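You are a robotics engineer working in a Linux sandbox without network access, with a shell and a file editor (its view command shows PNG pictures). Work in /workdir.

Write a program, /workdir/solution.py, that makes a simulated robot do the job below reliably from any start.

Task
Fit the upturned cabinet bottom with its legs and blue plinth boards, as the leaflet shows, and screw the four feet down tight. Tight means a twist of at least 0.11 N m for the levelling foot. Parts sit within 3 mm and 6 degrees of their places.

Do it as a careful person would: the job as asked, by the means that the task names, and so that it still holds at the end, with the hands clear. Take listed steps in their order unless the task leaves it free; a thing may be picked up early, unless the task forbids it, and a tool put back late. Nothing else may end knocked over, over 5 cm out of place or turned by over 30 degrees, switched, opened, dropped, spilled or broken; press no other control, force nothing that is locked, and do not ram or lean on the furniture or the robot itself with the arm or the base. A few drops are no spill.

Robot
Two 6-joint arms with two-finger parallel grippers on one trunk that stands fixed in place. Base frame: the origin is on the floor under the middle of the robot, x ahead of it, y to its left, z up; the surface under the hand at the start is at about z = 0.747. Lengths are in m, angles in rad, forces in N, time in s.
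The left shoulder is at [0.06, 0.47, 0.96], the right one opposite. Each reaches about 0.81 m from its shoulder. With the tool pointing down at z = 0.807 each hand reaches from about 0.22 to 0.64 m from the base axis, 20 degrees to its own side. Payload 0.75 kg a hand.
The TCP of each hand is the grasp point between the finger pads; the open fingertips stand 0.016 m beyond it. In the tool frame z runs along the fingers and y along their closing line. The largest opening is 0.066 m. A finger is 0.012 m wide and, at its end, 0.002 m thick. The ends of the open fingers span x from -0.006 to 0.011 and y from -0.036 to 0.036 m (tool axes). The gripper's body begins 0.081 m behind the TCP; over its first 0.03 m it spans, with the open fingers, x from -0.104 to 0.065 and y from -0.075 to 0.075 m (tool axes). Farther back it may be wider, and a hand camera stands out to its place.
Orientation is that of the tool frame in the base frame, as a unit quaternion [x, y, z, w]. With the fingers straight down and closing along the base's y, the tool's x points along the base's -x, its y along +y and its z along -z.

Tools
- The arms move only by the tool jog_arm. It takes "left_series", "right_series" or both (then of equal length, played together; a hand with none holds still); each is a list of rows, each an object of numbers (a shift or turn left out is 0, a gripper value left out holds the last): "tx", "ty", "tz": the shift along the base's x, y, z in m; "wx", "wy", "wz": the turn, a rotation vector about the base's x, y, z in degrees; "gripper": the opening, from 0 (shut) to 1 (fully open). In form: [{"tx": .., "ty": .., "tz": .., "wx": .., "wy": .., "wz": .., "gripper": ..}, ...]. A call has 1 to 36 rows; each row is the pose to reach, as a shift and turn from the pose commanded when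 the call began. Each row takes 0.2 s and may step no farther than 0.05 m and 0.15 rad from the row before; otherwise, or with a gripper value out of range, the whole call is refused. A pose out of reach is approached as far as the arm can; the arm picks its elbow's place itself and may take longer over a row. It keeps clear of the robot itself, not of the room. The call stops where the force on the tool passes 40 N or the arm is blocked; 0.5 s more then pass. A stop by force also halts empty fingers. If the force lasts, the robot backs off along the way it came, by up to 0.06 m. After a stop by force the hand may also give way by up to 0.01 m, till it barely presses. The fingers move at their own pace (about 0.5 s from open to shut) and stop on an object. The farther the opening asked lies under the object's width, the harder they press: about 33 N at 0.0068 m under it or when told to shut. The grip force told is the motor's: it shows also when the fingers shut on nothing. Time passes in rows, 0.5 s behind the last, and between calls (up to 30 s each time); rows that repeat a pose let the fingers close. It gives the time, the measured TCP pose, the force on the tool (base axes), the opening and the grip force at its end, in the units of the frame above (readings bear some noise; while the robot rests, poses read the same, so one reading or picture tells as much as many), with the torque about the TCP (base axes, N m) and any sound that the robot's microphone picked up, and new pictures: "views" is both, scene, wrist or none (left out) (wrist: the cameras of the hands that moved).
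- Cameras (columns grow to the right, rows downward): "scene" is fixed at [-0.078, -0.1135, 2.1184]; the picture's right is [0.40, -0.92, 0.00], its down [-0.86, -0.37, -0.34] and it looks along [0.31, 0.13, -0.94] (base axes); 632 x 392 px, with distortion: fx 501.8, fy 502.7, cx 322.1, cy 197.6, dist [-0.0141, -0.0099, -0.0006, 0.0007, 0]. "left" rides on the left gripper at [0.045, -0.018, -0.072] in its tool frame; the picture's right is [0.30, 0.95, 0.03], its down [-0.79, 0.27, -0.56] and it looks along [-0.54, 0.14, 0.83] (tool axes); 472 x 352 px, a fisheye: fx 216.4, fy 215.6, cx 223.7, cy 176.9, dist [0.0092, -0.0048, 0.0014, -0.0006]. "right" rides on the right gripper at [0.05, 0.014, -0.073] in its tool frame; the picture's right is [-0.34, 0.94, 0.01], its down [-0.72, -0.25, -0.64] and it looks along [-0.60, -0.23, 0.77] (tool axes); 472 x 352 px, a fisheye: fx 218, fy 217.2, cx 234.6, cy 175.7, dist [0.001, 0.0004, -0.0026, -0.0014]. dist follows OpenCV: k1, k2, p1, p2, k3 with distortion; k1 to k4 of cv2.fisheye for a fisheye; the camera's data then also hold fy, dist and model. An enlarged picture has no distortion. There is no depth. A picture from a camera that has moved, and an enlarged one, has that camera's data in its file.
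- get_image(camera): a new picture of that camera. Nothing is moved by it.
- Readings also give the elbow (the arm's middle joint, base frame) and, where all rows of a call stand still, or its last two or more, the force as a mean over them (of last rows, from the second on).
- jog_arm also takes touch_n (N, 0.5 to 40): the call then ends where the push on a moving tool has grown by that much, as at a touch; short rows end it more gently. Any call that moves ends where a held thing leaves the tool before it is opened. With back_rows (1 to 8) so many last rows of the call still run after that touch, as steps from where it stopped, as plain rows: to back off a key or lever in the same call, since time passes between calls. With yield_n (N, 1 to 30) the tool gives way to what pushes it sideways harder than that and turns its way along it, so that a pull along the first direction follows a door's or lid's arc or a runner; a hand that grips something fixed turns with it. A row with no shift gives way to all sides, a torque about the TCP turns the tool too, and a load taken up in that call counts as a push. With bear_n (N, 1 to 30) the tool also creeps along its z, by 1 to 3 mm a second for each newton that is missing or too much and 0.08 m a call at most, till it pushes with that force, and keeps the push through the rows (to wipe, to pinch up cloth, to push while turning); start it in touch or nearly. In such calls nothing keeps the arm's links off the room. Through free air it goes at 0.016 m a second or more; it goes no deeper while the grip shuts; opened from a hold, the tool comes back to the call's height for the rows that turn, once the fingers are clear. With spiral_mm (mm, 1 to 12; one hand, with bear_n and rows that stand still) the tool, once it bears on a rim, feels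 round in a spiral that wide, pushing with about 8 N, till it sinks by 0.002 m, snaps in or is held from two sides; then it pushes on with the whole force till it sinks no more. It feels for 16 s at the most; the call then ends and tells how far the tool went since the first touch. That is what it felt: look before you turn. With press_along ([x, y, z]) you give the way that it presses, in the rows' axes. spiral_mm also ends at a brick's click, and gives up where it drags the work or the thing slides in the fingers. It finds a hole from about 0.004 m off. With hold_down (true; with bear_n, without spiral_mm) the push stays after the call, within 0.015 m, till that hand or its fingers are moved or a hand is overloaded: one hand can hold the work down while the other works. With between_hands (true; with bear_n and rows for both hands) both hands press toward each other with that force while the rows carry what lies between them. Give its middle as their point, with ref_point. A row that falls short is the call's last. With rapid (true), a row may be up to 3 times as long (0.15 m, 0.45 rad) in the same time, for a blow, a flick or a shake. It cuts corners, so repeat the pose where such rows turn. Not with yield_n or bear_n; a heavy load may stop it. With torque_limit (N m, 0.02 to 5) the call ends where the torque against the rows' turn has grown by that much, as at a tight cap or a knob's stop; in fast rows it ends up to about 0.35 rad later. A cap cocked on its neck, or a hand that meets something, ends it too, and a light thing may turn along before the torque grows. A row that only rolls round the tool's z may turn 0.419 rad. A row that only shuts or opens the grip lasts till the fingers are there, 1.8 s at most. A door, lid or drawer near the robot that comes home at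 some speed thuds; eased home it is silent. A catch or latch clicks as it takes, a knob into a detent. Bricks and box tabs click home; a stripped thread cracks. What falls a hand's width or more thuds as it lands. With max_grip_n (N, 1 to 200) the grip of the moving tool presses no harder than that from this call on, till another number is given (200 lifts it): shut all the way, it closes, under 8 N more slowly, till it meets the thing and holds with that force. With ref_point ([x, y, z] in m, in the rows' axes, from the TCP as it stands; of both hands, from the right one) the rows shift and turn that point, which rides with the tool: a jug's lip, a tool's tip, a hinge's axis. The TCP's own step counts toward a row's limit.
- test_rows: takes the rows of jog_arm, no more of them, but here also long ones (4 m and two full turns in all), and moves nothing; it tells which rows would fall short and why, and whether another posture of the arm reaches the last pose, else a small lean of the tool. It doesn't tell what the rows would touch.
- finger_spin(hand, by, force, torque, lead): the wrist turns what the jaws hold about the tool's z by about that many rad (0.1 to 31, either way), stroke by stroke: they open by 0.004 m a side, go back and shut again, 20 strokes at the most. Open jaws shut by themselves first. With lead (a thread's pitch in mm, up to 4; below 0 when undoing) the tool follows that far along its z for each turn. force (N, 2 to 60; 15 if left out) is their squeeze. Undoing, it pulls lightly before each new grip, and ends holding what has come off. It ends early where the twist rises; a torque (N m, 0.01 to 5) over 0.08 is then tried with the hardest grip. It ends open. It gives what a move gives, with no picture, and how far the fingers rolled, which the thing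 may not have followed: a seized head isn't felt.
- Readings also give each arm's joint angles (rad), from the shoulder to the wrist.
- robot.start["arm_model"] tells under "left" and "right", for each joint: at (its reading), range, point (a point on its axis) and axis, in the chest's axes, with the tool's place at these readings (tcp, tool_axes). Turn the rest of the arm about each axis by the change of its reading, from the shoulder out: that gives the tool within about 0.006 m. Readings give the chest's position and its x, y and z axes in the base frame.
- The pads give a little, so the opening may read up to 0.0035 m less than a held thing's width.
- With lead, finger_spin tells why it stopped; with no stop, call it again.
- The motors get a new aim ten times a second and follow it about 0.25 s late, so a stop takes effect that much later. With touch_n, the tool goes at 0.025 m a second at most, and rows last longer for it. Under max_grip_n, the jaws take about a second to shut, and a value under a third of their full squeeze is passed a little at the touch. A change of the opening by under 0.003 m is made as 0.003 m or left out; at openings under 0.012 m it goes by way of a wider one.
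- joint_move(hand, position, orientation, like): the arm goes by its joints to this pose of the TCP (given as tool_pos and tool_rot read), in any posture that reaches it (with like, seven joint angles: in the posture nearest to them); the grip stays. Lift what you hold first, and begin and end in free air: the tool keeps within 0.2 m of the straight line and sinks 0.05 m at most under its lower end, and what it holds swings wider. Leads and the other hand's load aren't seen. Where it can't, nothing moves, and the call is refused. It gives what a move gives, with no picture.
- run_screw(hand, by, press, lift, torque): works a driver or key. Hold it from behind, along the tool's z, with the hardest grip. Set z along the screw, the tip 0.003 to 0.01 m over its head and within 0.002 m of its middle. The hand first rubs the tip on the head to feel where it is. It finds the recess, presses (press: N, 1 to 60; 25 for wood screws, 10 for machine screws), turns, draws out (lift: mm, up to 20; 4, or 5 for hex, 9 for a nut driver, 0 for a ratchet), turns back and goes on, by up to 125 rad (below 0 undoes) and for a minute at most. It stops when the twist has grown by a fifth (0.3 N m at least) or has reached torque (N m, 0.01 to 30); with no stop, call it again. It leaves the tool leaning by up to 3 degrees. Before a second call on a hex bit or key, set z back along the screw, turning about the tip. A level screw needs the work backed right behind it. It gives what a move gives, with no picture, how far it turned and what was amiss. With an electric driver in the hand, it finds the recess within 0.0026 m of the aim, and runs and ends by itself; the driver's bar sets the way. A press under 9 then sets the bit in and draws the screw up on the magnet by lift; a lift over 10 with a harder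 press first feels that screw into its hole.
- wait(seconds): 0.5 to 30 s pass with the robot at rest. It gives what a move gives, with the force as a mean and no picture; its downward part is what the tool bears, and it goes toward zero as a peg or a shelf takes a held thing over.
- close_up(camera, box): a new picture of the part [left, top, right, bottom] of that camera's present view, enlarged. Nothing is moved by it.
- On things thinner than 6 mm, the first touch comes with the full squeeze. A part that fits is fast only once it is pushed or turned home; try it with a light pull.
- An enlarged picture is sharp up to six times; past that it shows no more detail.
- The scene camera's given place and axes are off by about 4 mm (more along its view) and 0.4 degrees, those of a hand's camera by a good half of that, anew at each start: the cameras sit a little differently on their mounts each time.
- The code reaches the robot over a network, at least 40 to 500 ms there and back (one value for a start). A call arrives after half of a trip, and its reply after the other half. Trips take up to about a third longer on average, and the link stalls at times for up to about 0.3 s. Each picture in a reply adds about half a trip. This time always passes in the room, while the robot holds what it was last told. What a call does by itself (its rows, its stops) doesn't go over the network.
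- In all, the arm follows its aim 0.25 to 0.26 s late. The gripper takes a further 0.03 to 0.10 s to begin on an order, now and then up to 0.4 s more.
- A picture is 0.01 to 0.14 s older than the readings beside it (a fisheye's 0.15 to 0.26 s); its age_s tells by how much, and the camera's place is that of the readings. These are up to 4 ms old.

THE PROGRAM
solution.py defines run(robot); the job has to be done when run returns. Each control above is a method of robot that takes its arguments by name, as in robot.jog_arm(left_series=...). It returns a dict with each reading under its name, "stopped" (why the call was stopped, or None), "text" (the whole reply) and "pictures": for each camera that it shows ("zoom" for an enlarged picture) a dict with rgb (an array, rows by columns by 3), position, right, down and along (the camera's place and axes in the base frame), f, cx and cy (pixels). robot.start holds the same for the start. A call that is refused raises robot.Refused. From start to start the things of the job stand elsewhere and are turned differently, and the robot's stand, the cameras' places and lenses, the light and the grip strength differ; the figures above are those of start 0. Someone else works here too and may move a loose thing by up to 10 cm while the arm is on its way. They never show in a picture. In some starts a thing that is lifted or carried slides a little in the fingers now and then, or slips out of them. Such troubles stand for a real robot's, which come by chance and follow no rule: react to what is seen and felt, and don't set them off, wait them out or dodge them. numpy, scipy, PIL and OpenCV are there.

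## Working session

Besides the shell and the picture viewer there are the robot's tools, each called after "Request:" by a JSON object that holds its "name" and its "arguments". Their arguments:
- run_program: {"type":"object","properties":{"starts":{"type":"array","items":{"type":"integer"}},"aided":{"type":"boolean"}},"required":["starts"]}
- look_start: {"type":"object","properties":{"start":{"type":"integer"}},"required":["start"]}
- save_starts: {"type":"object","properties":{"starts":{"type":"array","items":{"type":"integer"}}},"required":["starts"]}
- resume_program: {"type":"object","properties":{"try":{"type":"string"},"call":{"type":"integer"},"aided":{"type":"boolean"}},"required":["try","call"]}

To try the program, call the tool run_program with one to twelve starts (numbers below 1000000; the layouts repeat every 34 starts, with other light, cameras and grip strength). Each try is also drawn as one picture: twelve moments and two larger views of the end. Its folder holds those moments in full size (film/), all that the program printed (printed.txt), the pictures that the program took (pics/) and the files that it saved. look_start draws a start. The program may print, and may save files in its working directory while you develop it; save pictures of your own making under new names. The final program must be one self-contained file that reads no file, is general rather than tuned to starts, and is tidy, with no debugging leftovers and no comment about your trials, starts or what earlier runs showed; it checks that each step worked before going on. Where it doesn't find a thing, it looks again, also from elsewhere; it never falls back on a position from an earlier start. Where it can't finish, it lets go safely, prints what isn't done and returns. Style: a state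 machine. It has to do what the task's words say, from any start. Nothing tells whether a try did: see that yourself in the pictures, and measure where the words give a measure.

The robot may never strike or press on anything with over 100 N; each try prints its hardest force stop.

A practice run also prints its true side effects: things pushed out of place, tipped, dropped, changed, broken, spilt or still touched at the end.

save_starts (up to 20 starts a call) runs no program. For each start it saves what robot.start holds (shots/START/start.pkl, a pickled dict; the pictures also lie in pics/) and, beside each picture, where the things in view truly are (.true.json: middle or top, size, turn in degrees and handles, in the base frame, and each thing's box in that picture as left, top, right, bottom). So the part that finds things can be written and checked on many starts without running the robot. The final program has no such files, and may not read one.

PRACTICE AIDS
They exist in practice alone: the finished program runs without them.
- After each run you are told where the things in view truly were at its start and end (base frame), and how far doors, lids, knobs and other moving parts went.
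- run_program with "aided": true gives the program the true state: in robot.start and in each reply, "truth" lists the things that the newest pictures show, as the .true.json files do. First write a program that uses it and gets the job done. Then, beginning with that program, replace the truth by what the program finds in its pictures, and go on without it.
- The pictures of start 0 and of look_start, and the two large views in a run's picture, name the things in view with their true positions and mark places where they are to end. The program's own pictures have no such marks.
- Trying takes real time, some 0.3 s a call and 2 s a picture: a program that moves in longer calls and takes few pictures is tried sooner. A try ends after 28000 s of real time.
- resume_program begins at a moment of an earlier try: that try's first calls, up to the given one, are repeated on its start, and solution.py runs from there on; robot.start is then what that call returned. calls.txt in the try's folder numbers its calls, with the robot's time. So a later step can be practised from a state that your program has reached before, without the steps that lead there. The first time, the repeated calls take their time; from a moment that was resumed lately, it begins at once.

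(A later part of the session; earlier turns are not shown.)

Request:
{"name": "run_program", "arguments": {"starts": [6], "aided": true}}

```text
start 6: the program ran to its end; ended at 10 s after 9 calls; force stops 0; side effects: none; picture: runs/003_start6/film.png
truly, at the start (base frame, m): leg socket middle [0.316, 0.23, 0.777], turned 74.0 degrees; square leg middle [0.313, -0.063, 0.793], turned 88.0 degrees; leg socket middle [0.313, 0.158, 0.777], turned -97.0 degrees; square leg middle [0.374, -0.065, 0.793], turned 91.0 degrees; leg socket middle [0.31, 0.086, 0.777], turned -104.0 degrees; square leg middle [0.538, -0.12, 0.792], turned -55.0 degrees; leg socket middle [0.308, 0.014, 0.777], turned 88.0 degrees; square leg middle [0.55, -0.063, 0.792], turned 49.0 degrees; long plinth board middle [0.424, 0.304, 0.792], turned -2.0 degrees; short plinth board middle [0.341, -0.194, 0.792], turned 178.0 degrees; long plinth board middle [0.409, 0.461, 0.792], turned -92.0 degrees; short plinth board middle [0.49, -0.199, 0.792], turned 178.0 degrees; levelling foot middle [0.482, -0.263, 0.76], turned 148.0 degrees; levelling foot middle [0.372, -0.132, 0.775], turned 70.0 degrees; levelling foot middle [0.345, -0.258, 0.76], turned -24.0 degrees; levelling foot middle [0.555, -0.261, 0.76], turned -6.0 degrees
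truly, at the end (base frame, m): leg socket middle [0.316, 0.23, 0.777], turned 74.0 degrees; square leg middle [0.313, -0.063, 0.793], turned 88.0 degrees; leg socket middle [0.313, 0.158, 0.777], turned -97.0 degrees; square leg middle [0.374, -0.065, 0.793], turned 91.0 degrees; leg socket middle [0.31, 0.086, 0.777], turned -104.0 degrees; square leg middle [0.538, -0.12, 0.792], turned -55.0 degrees; leg socket middle [0.308, 0.014, 0.777], turned 88.0 degrees; square leg middle [0.55, -0.063, 0.792], turned 49.0 degrees; long plinth board middle [0.424, 0.304, 0.792], turned -2.0 degrees; short plinth board middle [0.341, -0.194, 0.792], turned 178.0 degrees; long plinth board middle [0.409, 0.461, 0.792], turned -92.0 degrees; short plinth board middle [0.49, -0.199, 0.792], turned 178.0 degrees; levelling foot middle [0.482, -0.263, 0.76], turned 148.0 degrees; levelling foot middle [0.372, -0.132, 0.775], turned 70.0 degrees; levelling foot middle [0.345, -0.258, 0.76], turned -24.0 degrees; levelling foot middle [0.555, -0.261, 0.76], turned -6.0 degrees
out the tool's z of", 'chest position', 'chest axes', 'truth', 'pictures'])
4.24 times; it has an f, cx and cy of its own {'position': array([0.0294, 0.0103, 1.8508]), 'right': array([ 0.2639, -0.9646,  0.    ]), 'down': array([-0.9197, -0.2516, -0.3013]), 'along': array([ 0.2906,  0.0795, -0.9535]), 'f': 2124.0, 'cx': 341.4, 'cy': 890.8, 'age_s': 0.131, 'rgb': (389, 632, 3)}
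4.21 times; it has an f, cx and cy of its own {'position': array([0.0294, 0.0103, 1.8508]), 'right': array([ 0.2639, -0.9646,  0.    ]), 'down': array([-0.9197, -0.2516, -0.3013]), 'along': array([ 0.2906,  0.0795, -0.9535]), 'f': 2107.5, 'cx': -106.0, 'cy': 886.9, 'age_s': 0.119, 'rgb': (389, 632, 3)}
4.28 times; it has an f, cx and cy of its own {'position': array([0.0294, 0.0103, 1.8508]), 'right': array([ 0.2639, -0.9646,  0.    ]), 'down': array([-0.9197, -0.2516, -0.3013]), 'along': array([ 0.2906,  0.0795, -0.9535]), 'f': 2142.7, 'cx': 341.3, 'cy': 679.9, 'age_s': 0.13, 'rgb': (389, 632, 3)}
4.26 times; it has an f, cx and cy of its own {'position': array([0.0294, 0.0103, 1.8508]), 'right': array([ 0.2639, -0.9646,  0.    ]), 'down': array([-0.9197, -0.2516, -0.3013]), 'along': array([ 0.2906,  0.0795, -0.9535]), 'f': 2132.2, 'cx': -109.6, 'cy': 678.4, 'age_s': 0.114, 'rgb': (389, 632, 3)}
3.89 times; it has an f, cx and cy of its own {'position': array([0.0294, 0.0103, 1.8508]), 'right': array([ 0.2639, -0.9646,  0.    ]), 'down': array([-0.9197, -0.2516, -0.3013]), 'along': array([ 0.2906,  0.0795, -0.9535]), 'f': 1944.4, 'cx': 299.8, 'cy': 341.8, 'age_s': 0.119, 'rgb': (389, 632, 3)}
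2.97 times; it has an f, cx and cy of its own {'position': array([0.0294, 0.0103, 1.8508]), 'right': array([ 0.2639, -0.9646,  0.    ]), 'down': array([-0.9197, -0.2516, -0.3013]), 'along': array([ 0.2906,  0.0795, -0.9535]), 'f': 1484.7, 'cx': 572.6, 'cy': 412.6, 'age_s': 0.103, 'rgb': (389, 632, 3)}
4.31 times; it has an f, cx and cy of its own {'position': array([0.0294, 0.0103, 1.8508]), 'right': array([ 0.2639, -0.9646,  0.    ]), 'down': array([-0.9197, -0.2516, -0.3013]), 'along': array([ 0.2906,  0.0795, -0.9535]), 'f': 2157.5, 'cx': 471.0, 'cy': 120.2, 'age_s': 0.101, 'rgb': (389, 632, 3)}
2.58 times; it has an f, cx and cy of its own {'position': array([0.0294, 0.0103, 1.8508]), 'right': array([ 0.2639, -0.9646,  0.    ]), 'down': array([-0.9197, -0.2516, -0.3013]), 'along': array([ 0.2906,  0.0795, -0.9535]), 'f': 1291.7, 'cx': 45.7, 'cy': 175.7, 'age_s': 0.128, 'rgb': (389, 632, 3)}
```

Request:
{"name": "save_starts", "arguments": {"starts": [20,21,22,23,24,25,26,27,28,29,30,31,32,33,34,35,36,37,38,39]}}

```text
shots/20: start.pkl, pics/000_scene.true.json, pics/000_right.true.json, pics/000_left.true.json
shots/21: start.pkl, pics/000_scene.true.json, pics/000_right.true.json, pics/000_left.true.json
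shots/22: start.pkl, pics/000_scene.true.json, pics/000_right.true.json, pics/000_left.true.json
shots/23: start.pkl, pics/000_scene.true.json, pics/000_right.true.json, pics/000_left.true.json
shots/24: start.pkl, pics/000_scene.true.json, pics/000_right.true.json, pics/000_left.true.json
shots/25: start.pkl, pics/000_scene.true.json, pics/000_right.true.json, pics/000_left.true.json
shots/26: start.pkl, pics/000_scene.true.json, pics/000_right.true.json, pics/000_left.true.json
shots/27: start.pkl, pics/000_scene.true.json, pics/000_right.true.json, pics/000_left.true.json
shots/28: start.pkl, pics/000_scene.true.json, pics/000_right.true.json, pics/000_left.true.json
shots/29: start.pkl, pics/000_scene.true.json, pics/000_right.true.json, pics/000_left.true.json
shots/30: start.pkl, pics/000_scene.true.json, pics/000_right.true.json, pics/000_left.true.json
shots/31: start.pkl, pics/000_scene.true.json, pics/000_right.true.json, pics/000_left.true.json
shots/32: start.pkl, pics/000_scene.true.json, pics/000_right.true.json, pics/000_left.true.json
shots/33: start.pkl, pics/000_scene.true.json, pics/000_right.true.json, pics/000_left.true.json
shots/34: start.pkl, pics/000_scene.true.json, pics/000_right.true.json, pics/000_left.true.json
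shots/35: start.pkl, pics/000_scene.true.json, pics/000_right.true.json, pics/000_left.true.json
shots/36: start.pkl, pics/000_scene.true.json, pics/000_right.true.json, pics/000_left.true.json
shots/37: start.pkl, pics/000_scene.true.json, pics/000_right.true.json, pics/000_left.true.json
shots/38: start.pkl, pics/000_scene.true.json, pics/000_right.true.json, pics/000_left.true.json
shots/39: start.pkl, pics/000_scene.true.json, pics/000_right.true.json, pics/000_left.true.json
```

```bash
cd /workdir; ls runs/003_start6 runs/003_start6/pics; cat runs/003_start6/calls.txt; head -c 6000 runs/003_start6/printed.txt | cut -c1-2500; python3 -c "
from PIL import Image
import glob
f=sorted(glob.glob('runs/003_start6/pics/*zoom*.png'))
print(f)
W=Image.new('RGB',(632*2,389*4))
for i,s in enumerate(f): W.paste(Image.open(s),((i%2)*632,(i//2)*389))
W.save('tmp/m.png')
"
```

```text
runs/003_start6:
calls.txt
film
film.png
pics
printed.txt
solution.py

runs/003_start6/pics:
000_left.json
000_left.png
000_right.json
000_right.png
000_scene.json
000_scene.png
001_left.json
001_left.png
001_right.json
001_right.png
001_scene.json
001_scene.png
002_zoom.json
002_zoom.png
003_zoom.json
003_zoom.png
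004_zoom.json
004_zoom.png
005_zoom.json
005_zoom.png
006_zoom.json
006_zoom.png
007_zoom.json
007_zoom.png
009_zoom.json
009_zoom.png
010_zoom.json
010_zoom.png
1 3.2 s jog_arm
2 4.4 s close_up
3 5.2 s close_up
4 6.0 s close_up
5 6.9 s close_up
6 7.6 s close_up
7 8.4 s close_up
8 9.1 s close_up
9 9.9 s close_up
[{'name': 'leg socket', 'centre': [0.316, 0.23, 0.777], 'size': [0.043, 0.037, 0.033], 'yaw': 74.0, 'tilt': 0, 'foot_top_z': [0.76, 0.793]}, {'name': 'square leg', 'centre': [0.313, -0.063, 0.793], 'size': [0.024, 0.024, 0.065], 'yaw': 88.0, 'tilt': 0, 'foot_top_z': [0.761, 0.826]}, {'name': 'leg socket', 'centre': [0.313, 0.158, 0.777], 'size': [0.043, 0.037, 0.033], 'yaw': -97.0, 'tilt': 0, 'foot_top_z': [0.76, 0.793]}, {'name': 'square leg', 'centre': [0.374, -0.065, 0.793], 'size': [0.024, 0.024, 0.065], 'yaw': 91.0, 'tilt': 0, 'foot_top_z': [0.761, 0.826]}, {'name': 'leg socket', 'centre': [0.31, 0.086, 0.777], 'size': [0.043, 0.037, 0.033], 'yaw': -104.0, 'tilt': 0, 'foot_top_z': [0.76, 0.793]}, {'name': 'square leg', 'centre': [0.538, -0.12, 0.792], 'size': [0.024, 0.024, 0.065], 'yaw': -55.0, 'tilt': 0, 'foot_top_z': [0.759, 0.824]}, {'name': 'leg socket', 'centre': [0.308, 0.014, 0.777], 'size': [0.043, 0.037, 0.033], 'yaw': 88.0, 'tilt': 0, 'foot_top_z': [0.76, 0.793]}, {'name': 'square leg', 'centre': [0.55, -0.063, 0.792], 'size': [0.024, 0.024, 0.065], 'yaw': 49.0, 'tilt': 0, 'foot_top_z': [0.759, 0.824]}, {'name': 'long plinth board', 'centre': [0.424, 0.304, 0.792], 'size': [0.235, 0.049, 0.065], 'yaw': -2.0, 'tilt': 0, 'foot_top_z': [0.759, 0.824]}, {'name': 'short plinth board', 'centre': [0.341, -0.194, 0.792], 'size': [0.121, 0.011, 0.065], 'yaw': 178.0, 'tilt': 0, 'foot_top_z': [0.759, 0.824]}, {'name': 'long plinth board', 'centre': [0.409, 0.461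, 0.792], 'size': [0.235, 0.049, 0.065], 'yaw': -92.0, 'tilt': 0, 'foot_top_z': [0.759, 0.824]}, {'name': 'short plinth board', 'centre': [0.49, -0.199, 0.792], 'size': [0.121, 0.011, 0.065], 'yaw': 178.0, 'tilt': 0, 'foot_top_z': [0.759, 0.824]}, {'name': 'levelling foot', 'centre': [0.482, -0.263, 0.76], 'size': [0.04, 0.04, 0.024], 'yaw': 148.0, 'tilt': 0, 'foot_top_z': [0.748, 0.772]}, {'name': 'levelling foot', 'centre': [0.372, -0.132, 0.775], 'size': [0.04, 0.04, 0.024], 'yaw': 70.0, 'tilt': 0, 'foot_top_z': [0.763, 0.787]}, {'name': 'levelling foot', 'centre': [0.345, -0.258, 0.76], 'size': [0.04, 0.04, 0.024], 'yaw': -24.0, 'tilt': 0, 'foot_top_z': [0.748, 0.772]}, {'name': 'levelling foot', 'centre': [0.555, -0.261, 0.76], 'size': [0.04, 0.04, 0.024], 'yaw': -6.0, 'tilt': 0, 'foot_top_z': [0.748, 0.772]}]
['stopped', 'text', 'clock', 'left_tool_pos', 'left_tool_rot', 'left_force', 'left_torque', 'left_gripper_width', 'left_finger_force', 'left_joint angles', 'left_elbow', 'right_tool_pos', 'right_tool_rot', 'right_force', 'right_torque', 'right_gripper_width', 'right_finger_force', 'right_joint angles', 'right_elbow', 'chest position', 'chest axes', 'truth', 'pictures', 'arm_model']
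clock: 3.2
left_tool_pos: [0.1646, 0.5246, 1.0648]
left_tool_rot: [0.001, 1.0, -0.002, -0.002]
left_force: [0.2, -0.2, 3.1]
left_torque: [-0.04, 0.08, 0.11]
left_gripper_width: 0.0659
left_finger_force: 0.0
left_joint angles: [-0.483, -0.81, 0.0, 2.197, 0.0, 1.758, -0.485]
left_elbow: [-0.0958, 0.3882, 1.2099]
right_tool_pos: [0.3415, -0.6697, 0.9965]
right_tool_rot: [-0.001, 1.0, 0.008, -0.01]
right_force: [-3.7, 3.6, -1.6]
right_torque: [0.01, -0.08, -0.08]
right_gripper_width: 0.0659
right_finger_force: 0.1
right_joint angles: [-0.618, -0.009, 0.0, 1.796, 0.0, 1.381, -0.62]
right_elbow: [0.106, -0.5031, 1.26]
left joints allow a turn about the tool's z of: [2.443, -3.491]
right joints allow a turn about the tool's z of: [3.665, -2.443]
chest position: [-0.0001, 0.0001, 0.9599]
chest axes: [[1.0, 0.0, 0.0], [0.0, 1.0, 0.0], [0.0, 0.0, 1.0]]
dict_keys(['stopped', 'text', 'clock', 'left_tool_pos', 'left_tool_rot', 'left_force', 'left_torque', 'left_gripper_width', 'left_finger_force', 'left_joint angles', 'left_elbow', 'right_tool_pos', 'right_tool_rot', 'right_force', 'right_torque', 'right_gripper_width', 'right_finger_force', 'right_joint angles', 'right_elbow', "left joints allow a turn about the tool's z of", "right joints allow a turn about the tool's z of", 'chest position', 'chest axes', 'truth', 'pictures'])
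4.24 times; it has an f, cx and cy of its own {'position': array([0.0294, 0.0103, 1.8508]), 'right': array([ 0.2639, -0.9646,  0.    ]), 'down': array([-0.9197, -0.2516, -0.3013]), 'along': array([ 0.2906,  0.0795, -0.9535]), 'f': 2124.0, 'cx': 341.4, 'cy': 890.8, 'age_s': 0.131, 'rgb': (389, 632, 3)}
4.21 times; it has an f, cx and cy of its own {'position': array([0.0294, 0.0103, 1.8508]), 'right': array([ 0.2639, -0.9646,  0.    ]), 'down': array([-0.9197, -0.2516, -0.3013]), 'along': array([ 0.2906,  0.0795, -0.9535]), 'f': 2107.5, 'cx': -106.0, 'cy': 886.9, 'age_s': 0.119, 'rgb': (389, 632, 3)}
4.28 times; it has an f, cx and cy of its own {'position': array([0.0294, 0.0103, 1.8508]), 'right': array([ 0.2639, -0.9646,  0.    ]), 'down': array([-0.9197, -0.2516, -0.3013]), 'along': array([ 0.2906,  0.0795, -0.9535]), 'f': 2142.7, 'cx': 341.3, 'cy': 679.9, 'age_s': 0.13, 'rgb': (389, 632, 3)}
4.26 times; it has an f, cx and cy of its own {'position': array([0.0294, 0.0103, 1.8508]), 'right': array([ 0.2639, -0.9646,  0.    ]), 'down': array([-0.9197, -0.2516, -0.3013]), 'along': array([ 0.2906,  0.0795, -0.9535]), 'f': 2132.2, 'cx': -109.6, 'cy': 678.4, 'age_s': 0.114, 'rgb': (389, 632, 3)}
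3.89 times; it has an f, cx and cy of its own {'position': array([0.0294, 0.0103, 1.8508]), 'right': array([ 0.2639, -0.9646,  0.    ]), 'down': array([-0.9197, -0.2516, -0.3013]), 'along': array([ 0.2906,  0.0795, -0.9535]), 'f': 1944.4, 'cx': 299.8, 'cy': 341.8, 'age_s': 0.119, 'rgb': (389, 632, 3)}
2.97 times; it has an f, cx and cy of its own {'position': array([0.0294, 0.0103, 1.8508]), 'right': array([ 0.2639, -0.9646,  0.    ]), 'down': array([-0.9197, -0.2516, -0.3013]), 'along': array([ 0.2906,  0.0795, -0.9535]), 'f': 1484.7, 'cx': 572.6, 'cy': 412.6, 'age_s': 0.103, 'rgb': (389, 632, 3)}
4.31 times; it has an f, cx and cy of its own {'position': array([0.0294, 0.0103, 1.8508]), 'right': array([ 0.2639, -0.9646,  0.    ]), 'd
['runs/003_start6/pics/002_zoom.png', 'runs/003_start6/pics/003_zoom.png', 'runs/003_start6/pics/004_zoom.png', 'runs/003_start6/pics/005_zoom.png', 'runs/003_start6/pics/006_zoom.png', 'runs/003_start6/pics/007_zoom.png', 'runs/003_start6/pics/009_zoom.png', 'runs/003_start6/pics/010_zoom.png']
```

View /workdir/tmp/m.png

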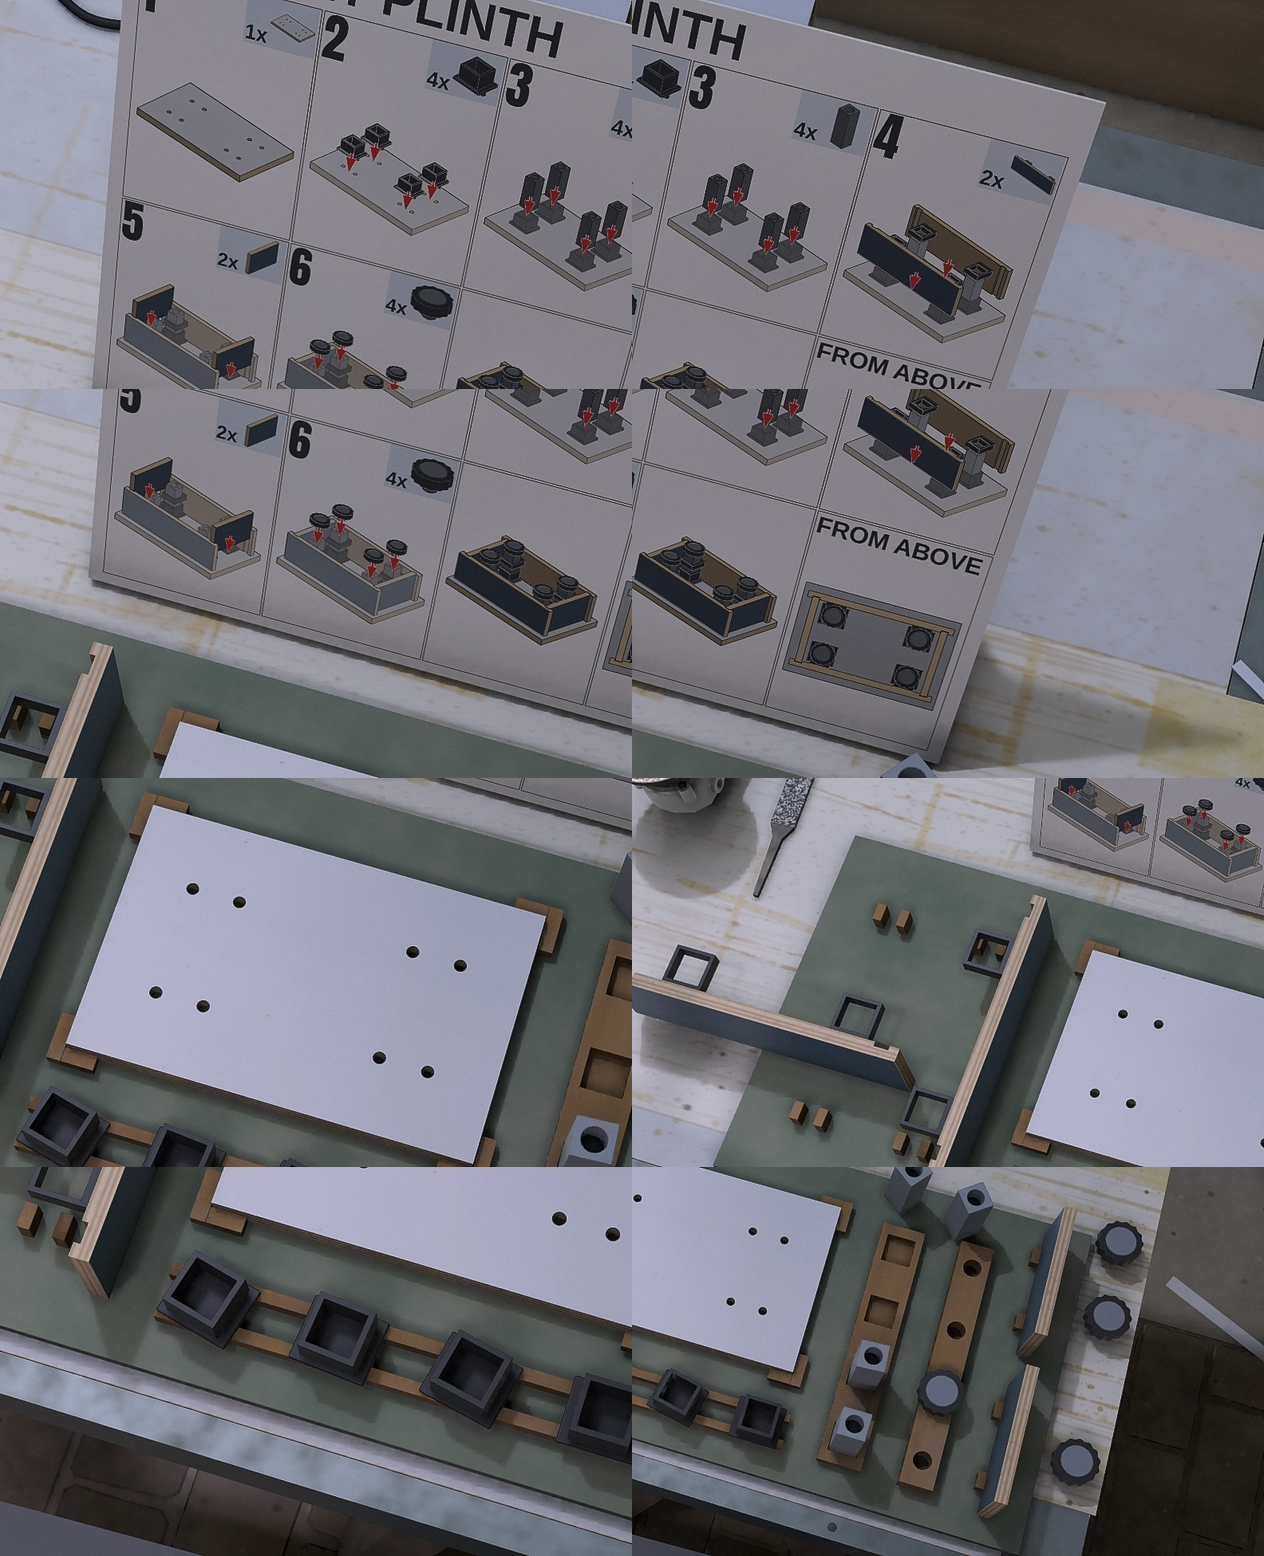

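View /workdir/runs/003_start6/film.png

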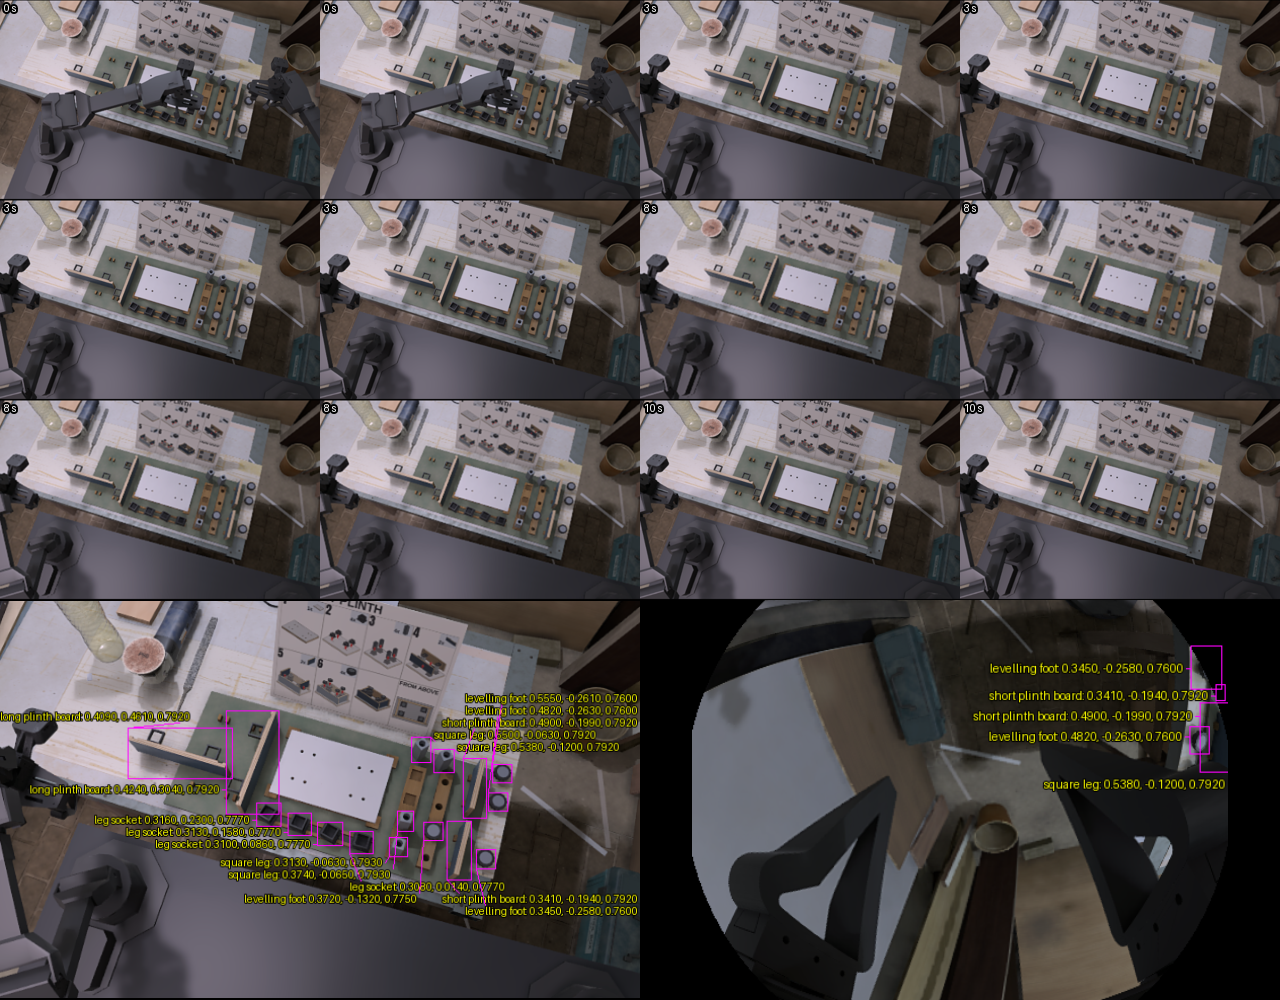

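```bash
cd /workdir; python3 - <<'E'
import json,pickle,numpy as np
for s in range(40):
    th={}
    for c in ['scene','left','right']:
        for t in json.load(open(f'/workdir/shots/{s}/pics/000_{c}.true.json'))['things']:
            th[(t['name'],tuple(t['centre']))]=t
    d=pickle.load(open(f'shots/{s}/start.pkl','rb')); p=d['pictures']['scene']
    L=[t for t in th.values() if t['name'].startswith('long')]
    odd=[(t['name'].split()[0]+t['name'].split()[1][0],t['centre'],t['tilt']) for t in th.values() if t['tilt']>2]
    C=np.array([t['centre'] for t in th.values()])
    print(s,len(th),'cam',np.round(p['position'],2),'f%d el%d'%(p['f'],np.degrees(np.arcsin(-p['along'][2]))),'L',L[0]['size'][0],[(t['centre'][:2],int(t['yaw'])) for t in L],'x',C[:,0].min(),C[:,0].max(),'y',C[:,1].min(),C[:,1].max(),odd)
E
```

```text
0 16 cam [-0.08 -0.11  2.12] f501 el70 L 0.252 [([0.463, 0.269], -18), ([0.431, 0.355], -12)] x 0.264 0.553 y -0.287 0.449 [('legs', [0.515, 0.449, 0.77], 32)]
1 16 cam [0.1  0.2  2.14] f517 el73 L 0.251 [([0.763, 0.399], -19), ([0.68, 0.34], -29)] x 0.329 0.763 y -0.256 0.399 []
2 16 cam [-0.04  0.24  2.16] f522 el68 L 0.243 [([0.504, 0.44], -7), ([0.503, 0.291], -23)] x 0.28 0.562 y -0.354 0.44 [('legs', [0.298, 0.015, 0.783], 3), ('longp', [0.504, 0.44, 0.769], 43)]
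3 16 cam [-0.41 -0.5   2.27] f522 el54 L 0.239 [([0.518, 0.285], -3), ([0.517, 0.45], -48)] x 0.35 0.626 y -0.274 0.45 []
4 16 cam [ 0.01 -0.96  1.54] f517 el33 L 0.253 [([0.416, 0.272], -5), ([0.408, 0.437], -161)] x 0.297 0.61 y -0.293 0.437 []
5 16 cam [0.11 0.18 1.84] f451 el76 L 0.247 [([0.398, 0.331], 7), ([0.402, 0.495], 9)] x 0.288 0.585 y -0.212 0.495 []
6 16 cam [0.03 0.01 1.85] f500 el72 L 0.235 [([0.424, 0.304], -2), ([0.409, 0.461], -92)] x 0.308 0.555 y -0.263 0.461 []
7 16 cam [ 0.06 -0.03  1.86] f471 el75 L 0.237 [([0.352, 0.335], 14), ([0.299, 0.472], -176)] x 0.248 0.548 y -0.236 0.472 [('legs', [0.379, -0.044, 0.775], 4)]
8 16 cam [ 0.07 -0.24  1.75] f359 el72 L 0.25 [([0.427, 0.186], -11), ([0.426, 0.287], -5)] x 0.273 0.545 y -0.346 0.287 []
9 16 cam [ 0.19 -0.26  1.87] f480 el67 L 0.24 [([0.379, 0.4], 7), ([0.3, 0.53], -16)] x 0.284 0.596 y -0.17 0.53 []
10 16 cam [0.18 0.11 1.82] f435 el79 L 0.235 [([0.452, 0.307], -4), ([0.444, 0.395], -2)] x 0.341 0.631 y -0.204 0.485 [('squarel', [0.631, 0.075, 0.776], 43)]
11 16 cam [-0.08  0.15  2.06] f511 el67 L 0.244 [([0.488, 0.27], -6), ([0.532, 0.402], 164)] x 0.312 0.615 y -0.293 0.402 []
12 16 cam [0.04 0.19 2.16] f501 el75 L 0.246 [([0.418, 0.336], -7), ([0.461, 0.469], -135)] x 0.313 0.58 y -0.23 0.469 []
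13 16 cam [-0.01  0.22  2.13] f511 el70 L 0.24 [([0.482, 0.221], -8), ([0.574, 0.37], -136)] x 0.315 0.596 y -0.327 0.37 [('legs', [0.315, -0.079, 0.779], 4), ('levellingf', [0.439, -0.251, 0.775], 44)]
14 16 cam [-0.03  0.15  2.15] f532 el72 L 0.251 [([0.4, 0.241], 0), ([0.444, 0.408], -105)] x 0.298 0.628 y -0.318 0.408 [('squarel', [0.628, -0.207, 0.759], 90)]
15 16 cam [0.12 0.03 1.87] f495 el78 L 0.24 [([0.429, 0.189], -10), ([0.409, 0.429], 26)] x 0.29 0.579 y -0.373 0.429 [('squarel', [0.579, -0.146, 0.789], 39), ('longp', [0.409, 0.429, 0.778], 45)]
16 16 cam [0.05 0.21 2.15] f506 el75 L 0.238 [([0.529, 0.274], -1), ([0.504, 0.395], -150)] x 0.351 0.63 y -0.227 0.395 []
17 16 cam [-0.2  -0.31  1.34] f491 el30 L 0.235 [([0.485, 0.391], -12), ([0.506, 0.464], -16)] x 0.345 0.618 y -0.167 0.464 [('levellingf', [0.618, -0.07, 0.763], 44)]
18 16 cam [-0.02  0.88  1.45] f443 el39 L 0.244 [([0.399, 0.312], 6), ([0.351, 0.471], 61)] x 0.308 0.608 y -0.22 0.471 []
19 16 cam [0.07 0.25 1.88] f469 el76 L 0.247 [([0.362, 0.576], -4), ([0.334, 0.481], 7)] x 0.255 0.578 y -0.144 0.576 []
20 16 cam [-0.08 -0.14  2.1 ] f506 el69 L 0.24 [([0.44, 0.183], 5), ([0.434, 0.262], 8)] x 0.352 0.624 y -0.346 0.373 [('legs', [0.411, 0.373, 0.768], 98), ('levellingf', [0.378, -0.314, 0.774], 11)]
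21 16 cam [0.05 0.25 1.82] f517 el67 L 0.235 [([0.394, 0.338], 2), ([0.387, 0.409], 4)] x 0.283 0.546 y -0.224 0.537 [('legs', [0.313, 0.537, 0.766], 30)]
22 16 cam [0.29 0.52 1.87] f415 el70 L 0.238 [([0.546, 0.332], -9), ([0.596, 0.488], 57)] x 0.357 0.622 y -0.274 0.488 [('levellingf', [0.561, -0.143, 0.769], 44)]
23 16 cam [-0.47  1.02  2.17] f517 el45 L 0.252 [([0.442, 0.247], 0), ([0.401, 0.426], 74)] x 0.319 0.606 y -0.328 0.426 []
24 16 cam [0.11 0.22 1.82] f475 el76 L 0.236 [([0.377, 0.646], 13), ([0.412, 0.501], 10)] x 0.298 0.634 y -0.14 0.646 [('longp', [0.377, 0.646, 0.757], 43), ('levellingf', [0.634, -0.034, 0.762], 90)]
25 16 cam [0.02 0.03 1.8 ] f460 el73 L 0.235 [([0.388, 0.222], 175), ([0.406, 0.309], -10)] x 0.252 0.512 y -0.348 0.309 []
26 16 cam [0.22 0.29 1.88] f481 el76 L 0.246 [([0.492, 0.387], -1), ([0.56, 0.535], -113)] x 0.348 0.652 y -0.183 0.535 []
27 16 cam [0.2  0.4  1.86] f337 el74 L 0.247 [([0.469, 0.349], 4), ([0.442, 0.543], 15)] x 0.31 0.573 y -0.227 0.543 []
28 16 cam [-0.    0.15  1.8 ] f532 el68 L 0.249 [([0.481, 0.327], -12), ([0.552, 0.435], -179)] x 0.261 0.583 y -0.264 0.435 [('legs', [0.357, 0.194, 0.778], 3)]
29 16 cam [-0.04 -0.27  2.1 ] f515 el69 L 0.246 [([0.448, 0.158], -5), ([0.452, 0.268], -7)] x 0.288 0.577 y -0.395 0.321 [('levellingf', [0.367, -0.395, 0.766], 44)]
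30 16 cam [ 0.15 -0.    1.8 ] f391 el75 L 0.235 [([0.517, 0.285], 0), ([0.56, 0.482], -3)] x 0.374 0.696 y -0.269 0.482 [('levellingf', [0.696, -0.182, 0.769], 180)]
31 16 cam [0.08 0.02 1.93] f434 el78 L 0.24 [([0.366, 0.407], -34), ([0.328, 0.586], 12)] x 0.224 0.6 y -0.185 0.586 [('legs', [0.255, 0.161, 0.784], 3), ('squarel', [0.6, -0.045, 0.767], 90), ('longp', [0.328, 0.586, 0.77], 43)]
32 16 cam [0.02 0.44 2.12] f496 el70 L 0.253 [([0.416, 0.353], -12), ([0.472, 0.488], 164)] x 0.282 0.561 y -0.226 0.488 [('legs', [0.315, 0.119, 0.776], 3)]
33 16 cam [-0.09  0.1   2.12] f517 el70 L 0.242 [([0.47, 0.281], -13), ([0.49, 0.366], 151)] x 0.271 0.575 y -0.287 0.451 [('legs', [0.501, 0.451, 0.771], 22)]
34 16 cam [0.06 0.45 2.12] f527 el71 L 0.252 [([0.463, 0.27], -18), ([0.431, 0.355], -12)] x 0.264 0.553 y -0.287 0.449 [('legs', [0.515, 0.449, 0.77], 32)]
35 16 cam [0.25 0.2  1.83] f406 el77 L 0.251 [([0.763, 0.399], -19), ([0.68, 0.34], -29)] x 0.329 0.763 y -0.256 0.399 []
36 16 cam [0.14 0.1  1.86] f504 el78 L 0.243 [([0.505, 0.439], -7), ([0.504, 0.291], -23)] x 0.28 0.562 y -0.354 0.439 [('legs', [0.298, 0.014, 0.783], 3), ('longp', [0.505, 0.439, 0.769], 43)]
37 16 cam [0.19 0.23 1.84] f432 el74 L 0.239 [([0.518, 0.286], -3), ([0.517, 0.45], -48)] x 0.35 0.626 y -0.274 0.45 []
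38 16 cam [ 0.05 -0.02  1.79] f502 el70 L 0.253 [([0.416, 0.272], -5), ([0.408, 0.437], -161)] x 0.297 0.61 y -0.293 0.437 []
39 16 cam [0.03 0.24 1.81] f467 el70 L 0.247 [([0.398, 0.331], 7), ([0.403, 0.495], 9)] x 0.288 0.585 y -0.212 0.495 []
```

```bash
cd /workdir; pip list 2>/dev/null | head -50; which gcc g++ cc; python3 - <<'E'
import json,numpy as np,cv2
from PIL import Image
p=json.load(open('runs/003_start6/pics/006_zoom.json'))
im=np.array(Image.open('runs/003_start6/pics/006_zoom.png'))
def bp(u,v,z):
    d=np.array(p['along'])+np.array(p['right'])*(u-p['cx'])/p['f']+np.array(p['down'])*(v-p['cy'])/p['f']
    return np.array(p['position'])+d*(z-p['position'][2])/d[2]
for u,v in [(156,27),(547,137),(67,266),(474,385),(192.5,110.5),(239,124),(412.5,174),(460,188),(155.5,214),(203,228),(379,280),(427.5,294)]:
    print(np.round(bp(u,v,0.772),4))
E
```

```text
[0.5302 0.2387 0.772 ]
[ 0.5221 -0.0092  0.772 ]
[0.3672 0.2449 0.772 ]
[ 0.3595 -0.0038  0.772 ]
[0.4825 0.2015 0.772 ]
[0.4814 0.172  0.772 ]
[0.4775 0.063  0.772 ]
[0.4763 0.0334 0.772 ]
[0.4124 0.204  0.772 ]
[0.4113 0.1743 0.772 ]
[0.4072 0.0654 0.772 ]
[0.4063 0.0358 0.772 ]which: no gcc in (/usr/local/sbin:/usr/local/bin:/usr/sbin:/usr/bin:/sbin:/bin)
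which: no g++ in (/usr/local/sbin:/usr/local/bin:/usr/sbin:/usr/bin:/sbin:/bin)
which: no cc in (/usr/local/sbin:/usr/local/bin:/usr/sbin:/usr/bin:/sbin:/bin)
```

```bash
cd /workdir; cat > devlib.py <<'E'
import numpy as np, pickle, time
from scipy.spatial.transform import Rotation as Rot
DOWN=np.diag([-1.,1,-1])
def Rz(a): return Rot.from_euler('z',a,degrees=True).as_matrix()
def Ry(a): return Rot.from_euler('y',a,degrees=True).as_matrix()
def Rx(a): return Rot.from_euler('x',a,degrees=True).as_matrix()
class Dev:
    def __init__(s,robot):
        s.robot=robot; s.last=robot.start; s.log=[]
    def pose(s,h): return np.array(s.last[h+'_tool_pos']),Rot.from_quat(s.last[h+'_tool_rot']).as_matrix()
    def call(s,name,tag=None,**k):
        r=getattr(s.robot,name)(**k)
        if 'left_tool_pos' in r or 'right_tool_pos' in r: s.last={**s.last,**r}
        s.log.append((name,tag,k,{a:b for a,b in r.items()}))
        return r
    def rel(s,h,d,w=(0,0,0),g=None,step=0.03,hold=0,tag=None,**k):
        d=np.array(d,float); w=np.array(w,float)
        n=int(max(1,np.ceil(np.linalg.norm(d)/step),np.ceil(np.linalg.norm(w)/7)))
        rows=[]
        for i in list(range(1,n+1))+[n]*hold:
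            f=i/n
            row=dict(zip(['tx','ty','tz','wx','wy','wz'],[float(x) for x in np.r_[d*f,w*f]]))
            if g is not None: row['gripper']=g
            rows.append(row)
        return s.call('jog_arm',tag=tag,**{h+'_series':rows},**k)
    def to(s,h,p,R,**k):
        p0,R0=s.pose(h)
        return s.rel(h,np.array(p)-p0,np.degrees(Rot.from_matrix(R@R0.T).as_rotvec()),**k)
    def save(s,name='log.pkl'): pickle.dump(s.log,open(name,'wb'))
E
cat > solution.py <<'E'
import os,sys
print(os.getcwd(), os.path.exists('/workdir/devlib.py'))
sys.path.insert(0,'/workdir')
from devlib import *
def run(robot):
    D=Dev(robot)
    t0=time.time()
    D.rel('left',[-0.1,0.45,0],step=.04)
    for box in [[270,120,375,185],[300,140,405,205],[280,165,385,230]]:
        D.call('close_up',tag='scene',camera='scene',box=box)
    rng=np.random.default_rng(0)
    c=np.array([0.444,0.118,0.772])
    for h in ['left','right']:
        D.to(h,c+[-0.05,0,0.2],DOWN)
        for i in range(16):
            p=c+[rng.uniform(-.1,.03),rng.uniform(-.12,.12),rng.uniform(.08,.18)]
            yaw=rng.uniform(-70,70)
            R=Rz(yaw)@Ry(rng.uniform(-10,25))@Rx(rng.uniform(-10,10))@DOWN
            r=D.to(h,p,R,hold=2)
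            r2=D.call('get_image',tag=h,camera=h)
            pp,RR=D.pose(h)
            print(h,np.round((pp-p)*1000,1),np.round(np.degrees(Rot.from_matrix(RR@R.T).as_rotvec()),1),r[h+'_force'],r[h+'_torque'],r['stopped'],round(time.time()-t0,1))
        if h=='left': print(r['text'],r2['text'],r2.keys())
        D.to(h,[0.3,0.55 if h=='left' else -0.45,1.05],DOWN)
    D.save()
E
```

```text
(no output)
```

Request:
{"name": "run_program", "arguments": {"starts": [6]}}

```text
start 6: the program ran to its end; ended at 122 s after 72 calls; force stops 0; side effects: none; picture: runs/005_start6/film.png
truly, at the start (base frame, m): leg socket middle [0.316, 0.23, 0.777], turned 74.0 degrees; square leg middle [0.313, -0.063, 0.793], turned 88.0 degrees; leg socket middle [0.313, 0.158, 0.777], turned -97.0 degrees; square leg middle [0.374, -0.065, 0.793], turned 91.0 degrees; leg socket middle [0.31, 0.086, 0.777], turned -104.0 degrees; square leg middle [0.538, -0.12, 0.792], turned -55.0 degrees; leg socket middle [0.308, 0.014, 0.777], turned 88.0 degrees; square leg middle [0.55, -0.063, 0.792], turned 49.0 degrees; long plinth board middle [0.424, 0.304, 0.792], turned -2.0 degrees; short plinth board middle [0.341, -0.194, 0.792], turned 178.0 degrees; long plinth board middle [0.409, 0.461, 0.792], turned -92.0 degrees; short plinth board middle [0.49, -0.199, 0.792], turned 178.0 degrees; levelling foot middle [0.482, -0.263, 0.76], turned 148.0 degrees; levelling foot middle [0.372, -0.132, 0.775], turned 70.0 degrees; levelling foot middle [0.345, -0.258, 0.76], turned -24.0 degrees; levelling foot middle [0.555, -0.261, 0.76], turned -6.0 degrees
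truly, at the end (base frame, m): leg socket middle [0.316, 0.23, 0.777], turned 74.0 degrees; square leg middle [0.313, -0.063, 0.793], turned 88.0 degrees; leg socket middle [0.313, 0.158, 0.777], turned -97.0 degrees; square leg middle [0.374, -0.065, 0.793], turned 91.0 degrees; leg socket middle [0.31, 0.086, 0.777], turned -104.0 degrees; square leg middle [0.538, -0.12, 0.792], turned -55.0 degrees; leg socket middle [0.308, 0.014, 0.777], turned 88.0 degrees; square leg middle [0.55, -0.063, 0.792], turned 49.0 degrees; long plinth board middle [0.424, 0.304, 0.792], turned -2.0 degrees; short plinth board middle [0.341, -0.194, 0.792], turned 178.0 degrees; long plinth board middle [0.409, 0.461, 0.792], turned -92.0 degrees; short plinth board middle [0.49, -0.199, 0.792], turned 178.0 degrees; levelling foot middle [0.482, -0.263, 0.76], turned 148.0 degrees; levelling foot middle [0.372, -0.132, 0.775], turned 70.0 degrees; levelling foot middle [0.345, -0.258, 0.76], turned -24.0 degrees; levelling foot middle [0.555, -0.261, 0.76], turned -6.0 degrees
.8, 2.6, 0.8] [0.07, -0.1, 0.09] None 55.0
clock: 76.2
left_tool_pos: [0.4573, 0.2289, 0.8605]
left_tool_rot: [-0.411, 0.883, -0.027, -0.227]
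left_force: [-6.8, 2.6, 0.8]
left_mean force: [-7.42, 2.92, 0.29]
left_torque: [0.07, -0.1, 0.09]
left_gripper_width: 0.0659
left_finger_force: 0.1
left_joint angles: [0.391, 0.681, 0.0, 1.288, 0.372, 1.464, 1.166]
left_elbow: [0.2769, 0.3809, 1.156]
right_tool_pos: [0.4013, -0.2568, 0.9943]
right_tool_rot: [-0.003, 1.0, -0.005, -0.01]
right_force: [-2.8, -1.0, -0.4]
right_mean force: [-2.07, -1.36, -0.94]
right_torque: [0.0, -0.06, 0.02]
right_gripper_width: 0.0659
right_finger_force: 0.1
right_joint angles: [0.557, 0.176, 0.0, 1.564, 0.003, 1.424, 0.55]
right_elbow: [0.1551, -0.411, 1.245]
left joints allow a turn about the tool's z of: [4.189, -1.745]
chest position: [-0.0001, 0.0001, 0.9599]
chest axes: [[1.0, 0.0, 0.0], [0.0, 1.0, 0.0], [0.0, 0.0, 1.0]] taken dict_keys(['stopped', 'text', 'taken', 'pictures'])
right [  35.  -250.7   33.6] [  6.9  -4.3 -45. ] [0.3, 0.5, 0.5] [-0.03, 0.04, 0.02] None 60.6
right [ -49.  -237.6   90.1] [-9.4 -5.5 -4.6] [2.1, 2.7, -1.2] [0.0, 0.07, 0.05] None 62.3
right [  47.7 -191.5   60.9] [ -0.7 -18.2  63.9] [-2.0, -4.0, 0.0] [0.01, -0.07, 0.05] None 64.1
right [ -45.9 -138.5   29.2] [ -3.  -21.2  57.5] [-1.6, -2.8, 0.2] [0.04, -0.1, 0.05] None 65.6
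right [   7.8 -118.6   25.2] [ 4.5  1.8 -9.8] [-1.5, -3.2, 1.0] [0.0, -0.09, 0.07] None 67.1
right [-62.4 -68.3 105.4] [-4.4 -9.2 28.1] [-1.1, -2.4, 0.7] [0.0, -0.04, 0.07] None 68.7
right [ -51.9 -148.1   89.1] [ -5.2 -17.7  10.9] [-0.3, -1.2, 1.2] [-0.09, 0.0, 0.06] None 70.2
right [ -71.1 -102.2   62.8] [  8.5 -18.5 -15.9] [-0.7, -1.2, 0.9] [-0.08, -0.01, 0.08] None 71.6
right [-2.000e-01 -2.312e+02  1.123e+02] [ -5.2  -6.2 -46.4] [-0.7, -1.5, 0.8] [0.02, -0.06, 0.05] None 73.3
right [ 33.5 -70.9  64.7] [ -4.3   0.8 -16.7] [3.1, 3.3, -3.0] [-0.02, 0.05, -0.09] None 75.1
right [-85.8 -14.    0.8] [ 0.9 -3.9 63.9] [-2.1, -3.4, 1.6] [-0.02, -0.05, 0.04] None 76.6
right [ -27.4 -218.4    7. ] [-6.   2.7 28.5] [-1.3, -2.1, 0.9] [-0.01, -0.03, 0.09] None 78.3
right [ -78.3 -106.4   50.1] [  6.5   4.1 -67.6] [-1.5, -1.4, 0.8] [0.0, -0.08, -0.05] None 79.9
right [ -78.1 -178.8   17.7] [  8.9 -21.4 -60.8] [-0.6, -2.2, 2.0] [0.01, -0.06, -0.02] None 81.5
right [-75.8 -42.9  69.7] [ 10.6 -12.2 -22.6] [-0.6, -1.0, 1.9] [-0.03, -0.05, -0.1] None 83.3
right [ -15.3 -202.1   27.7] [-0.   4.  -8.9] [-1.8, -1.9, 1.6] [-0.08, -0.01, -0.1] None 84.7
```

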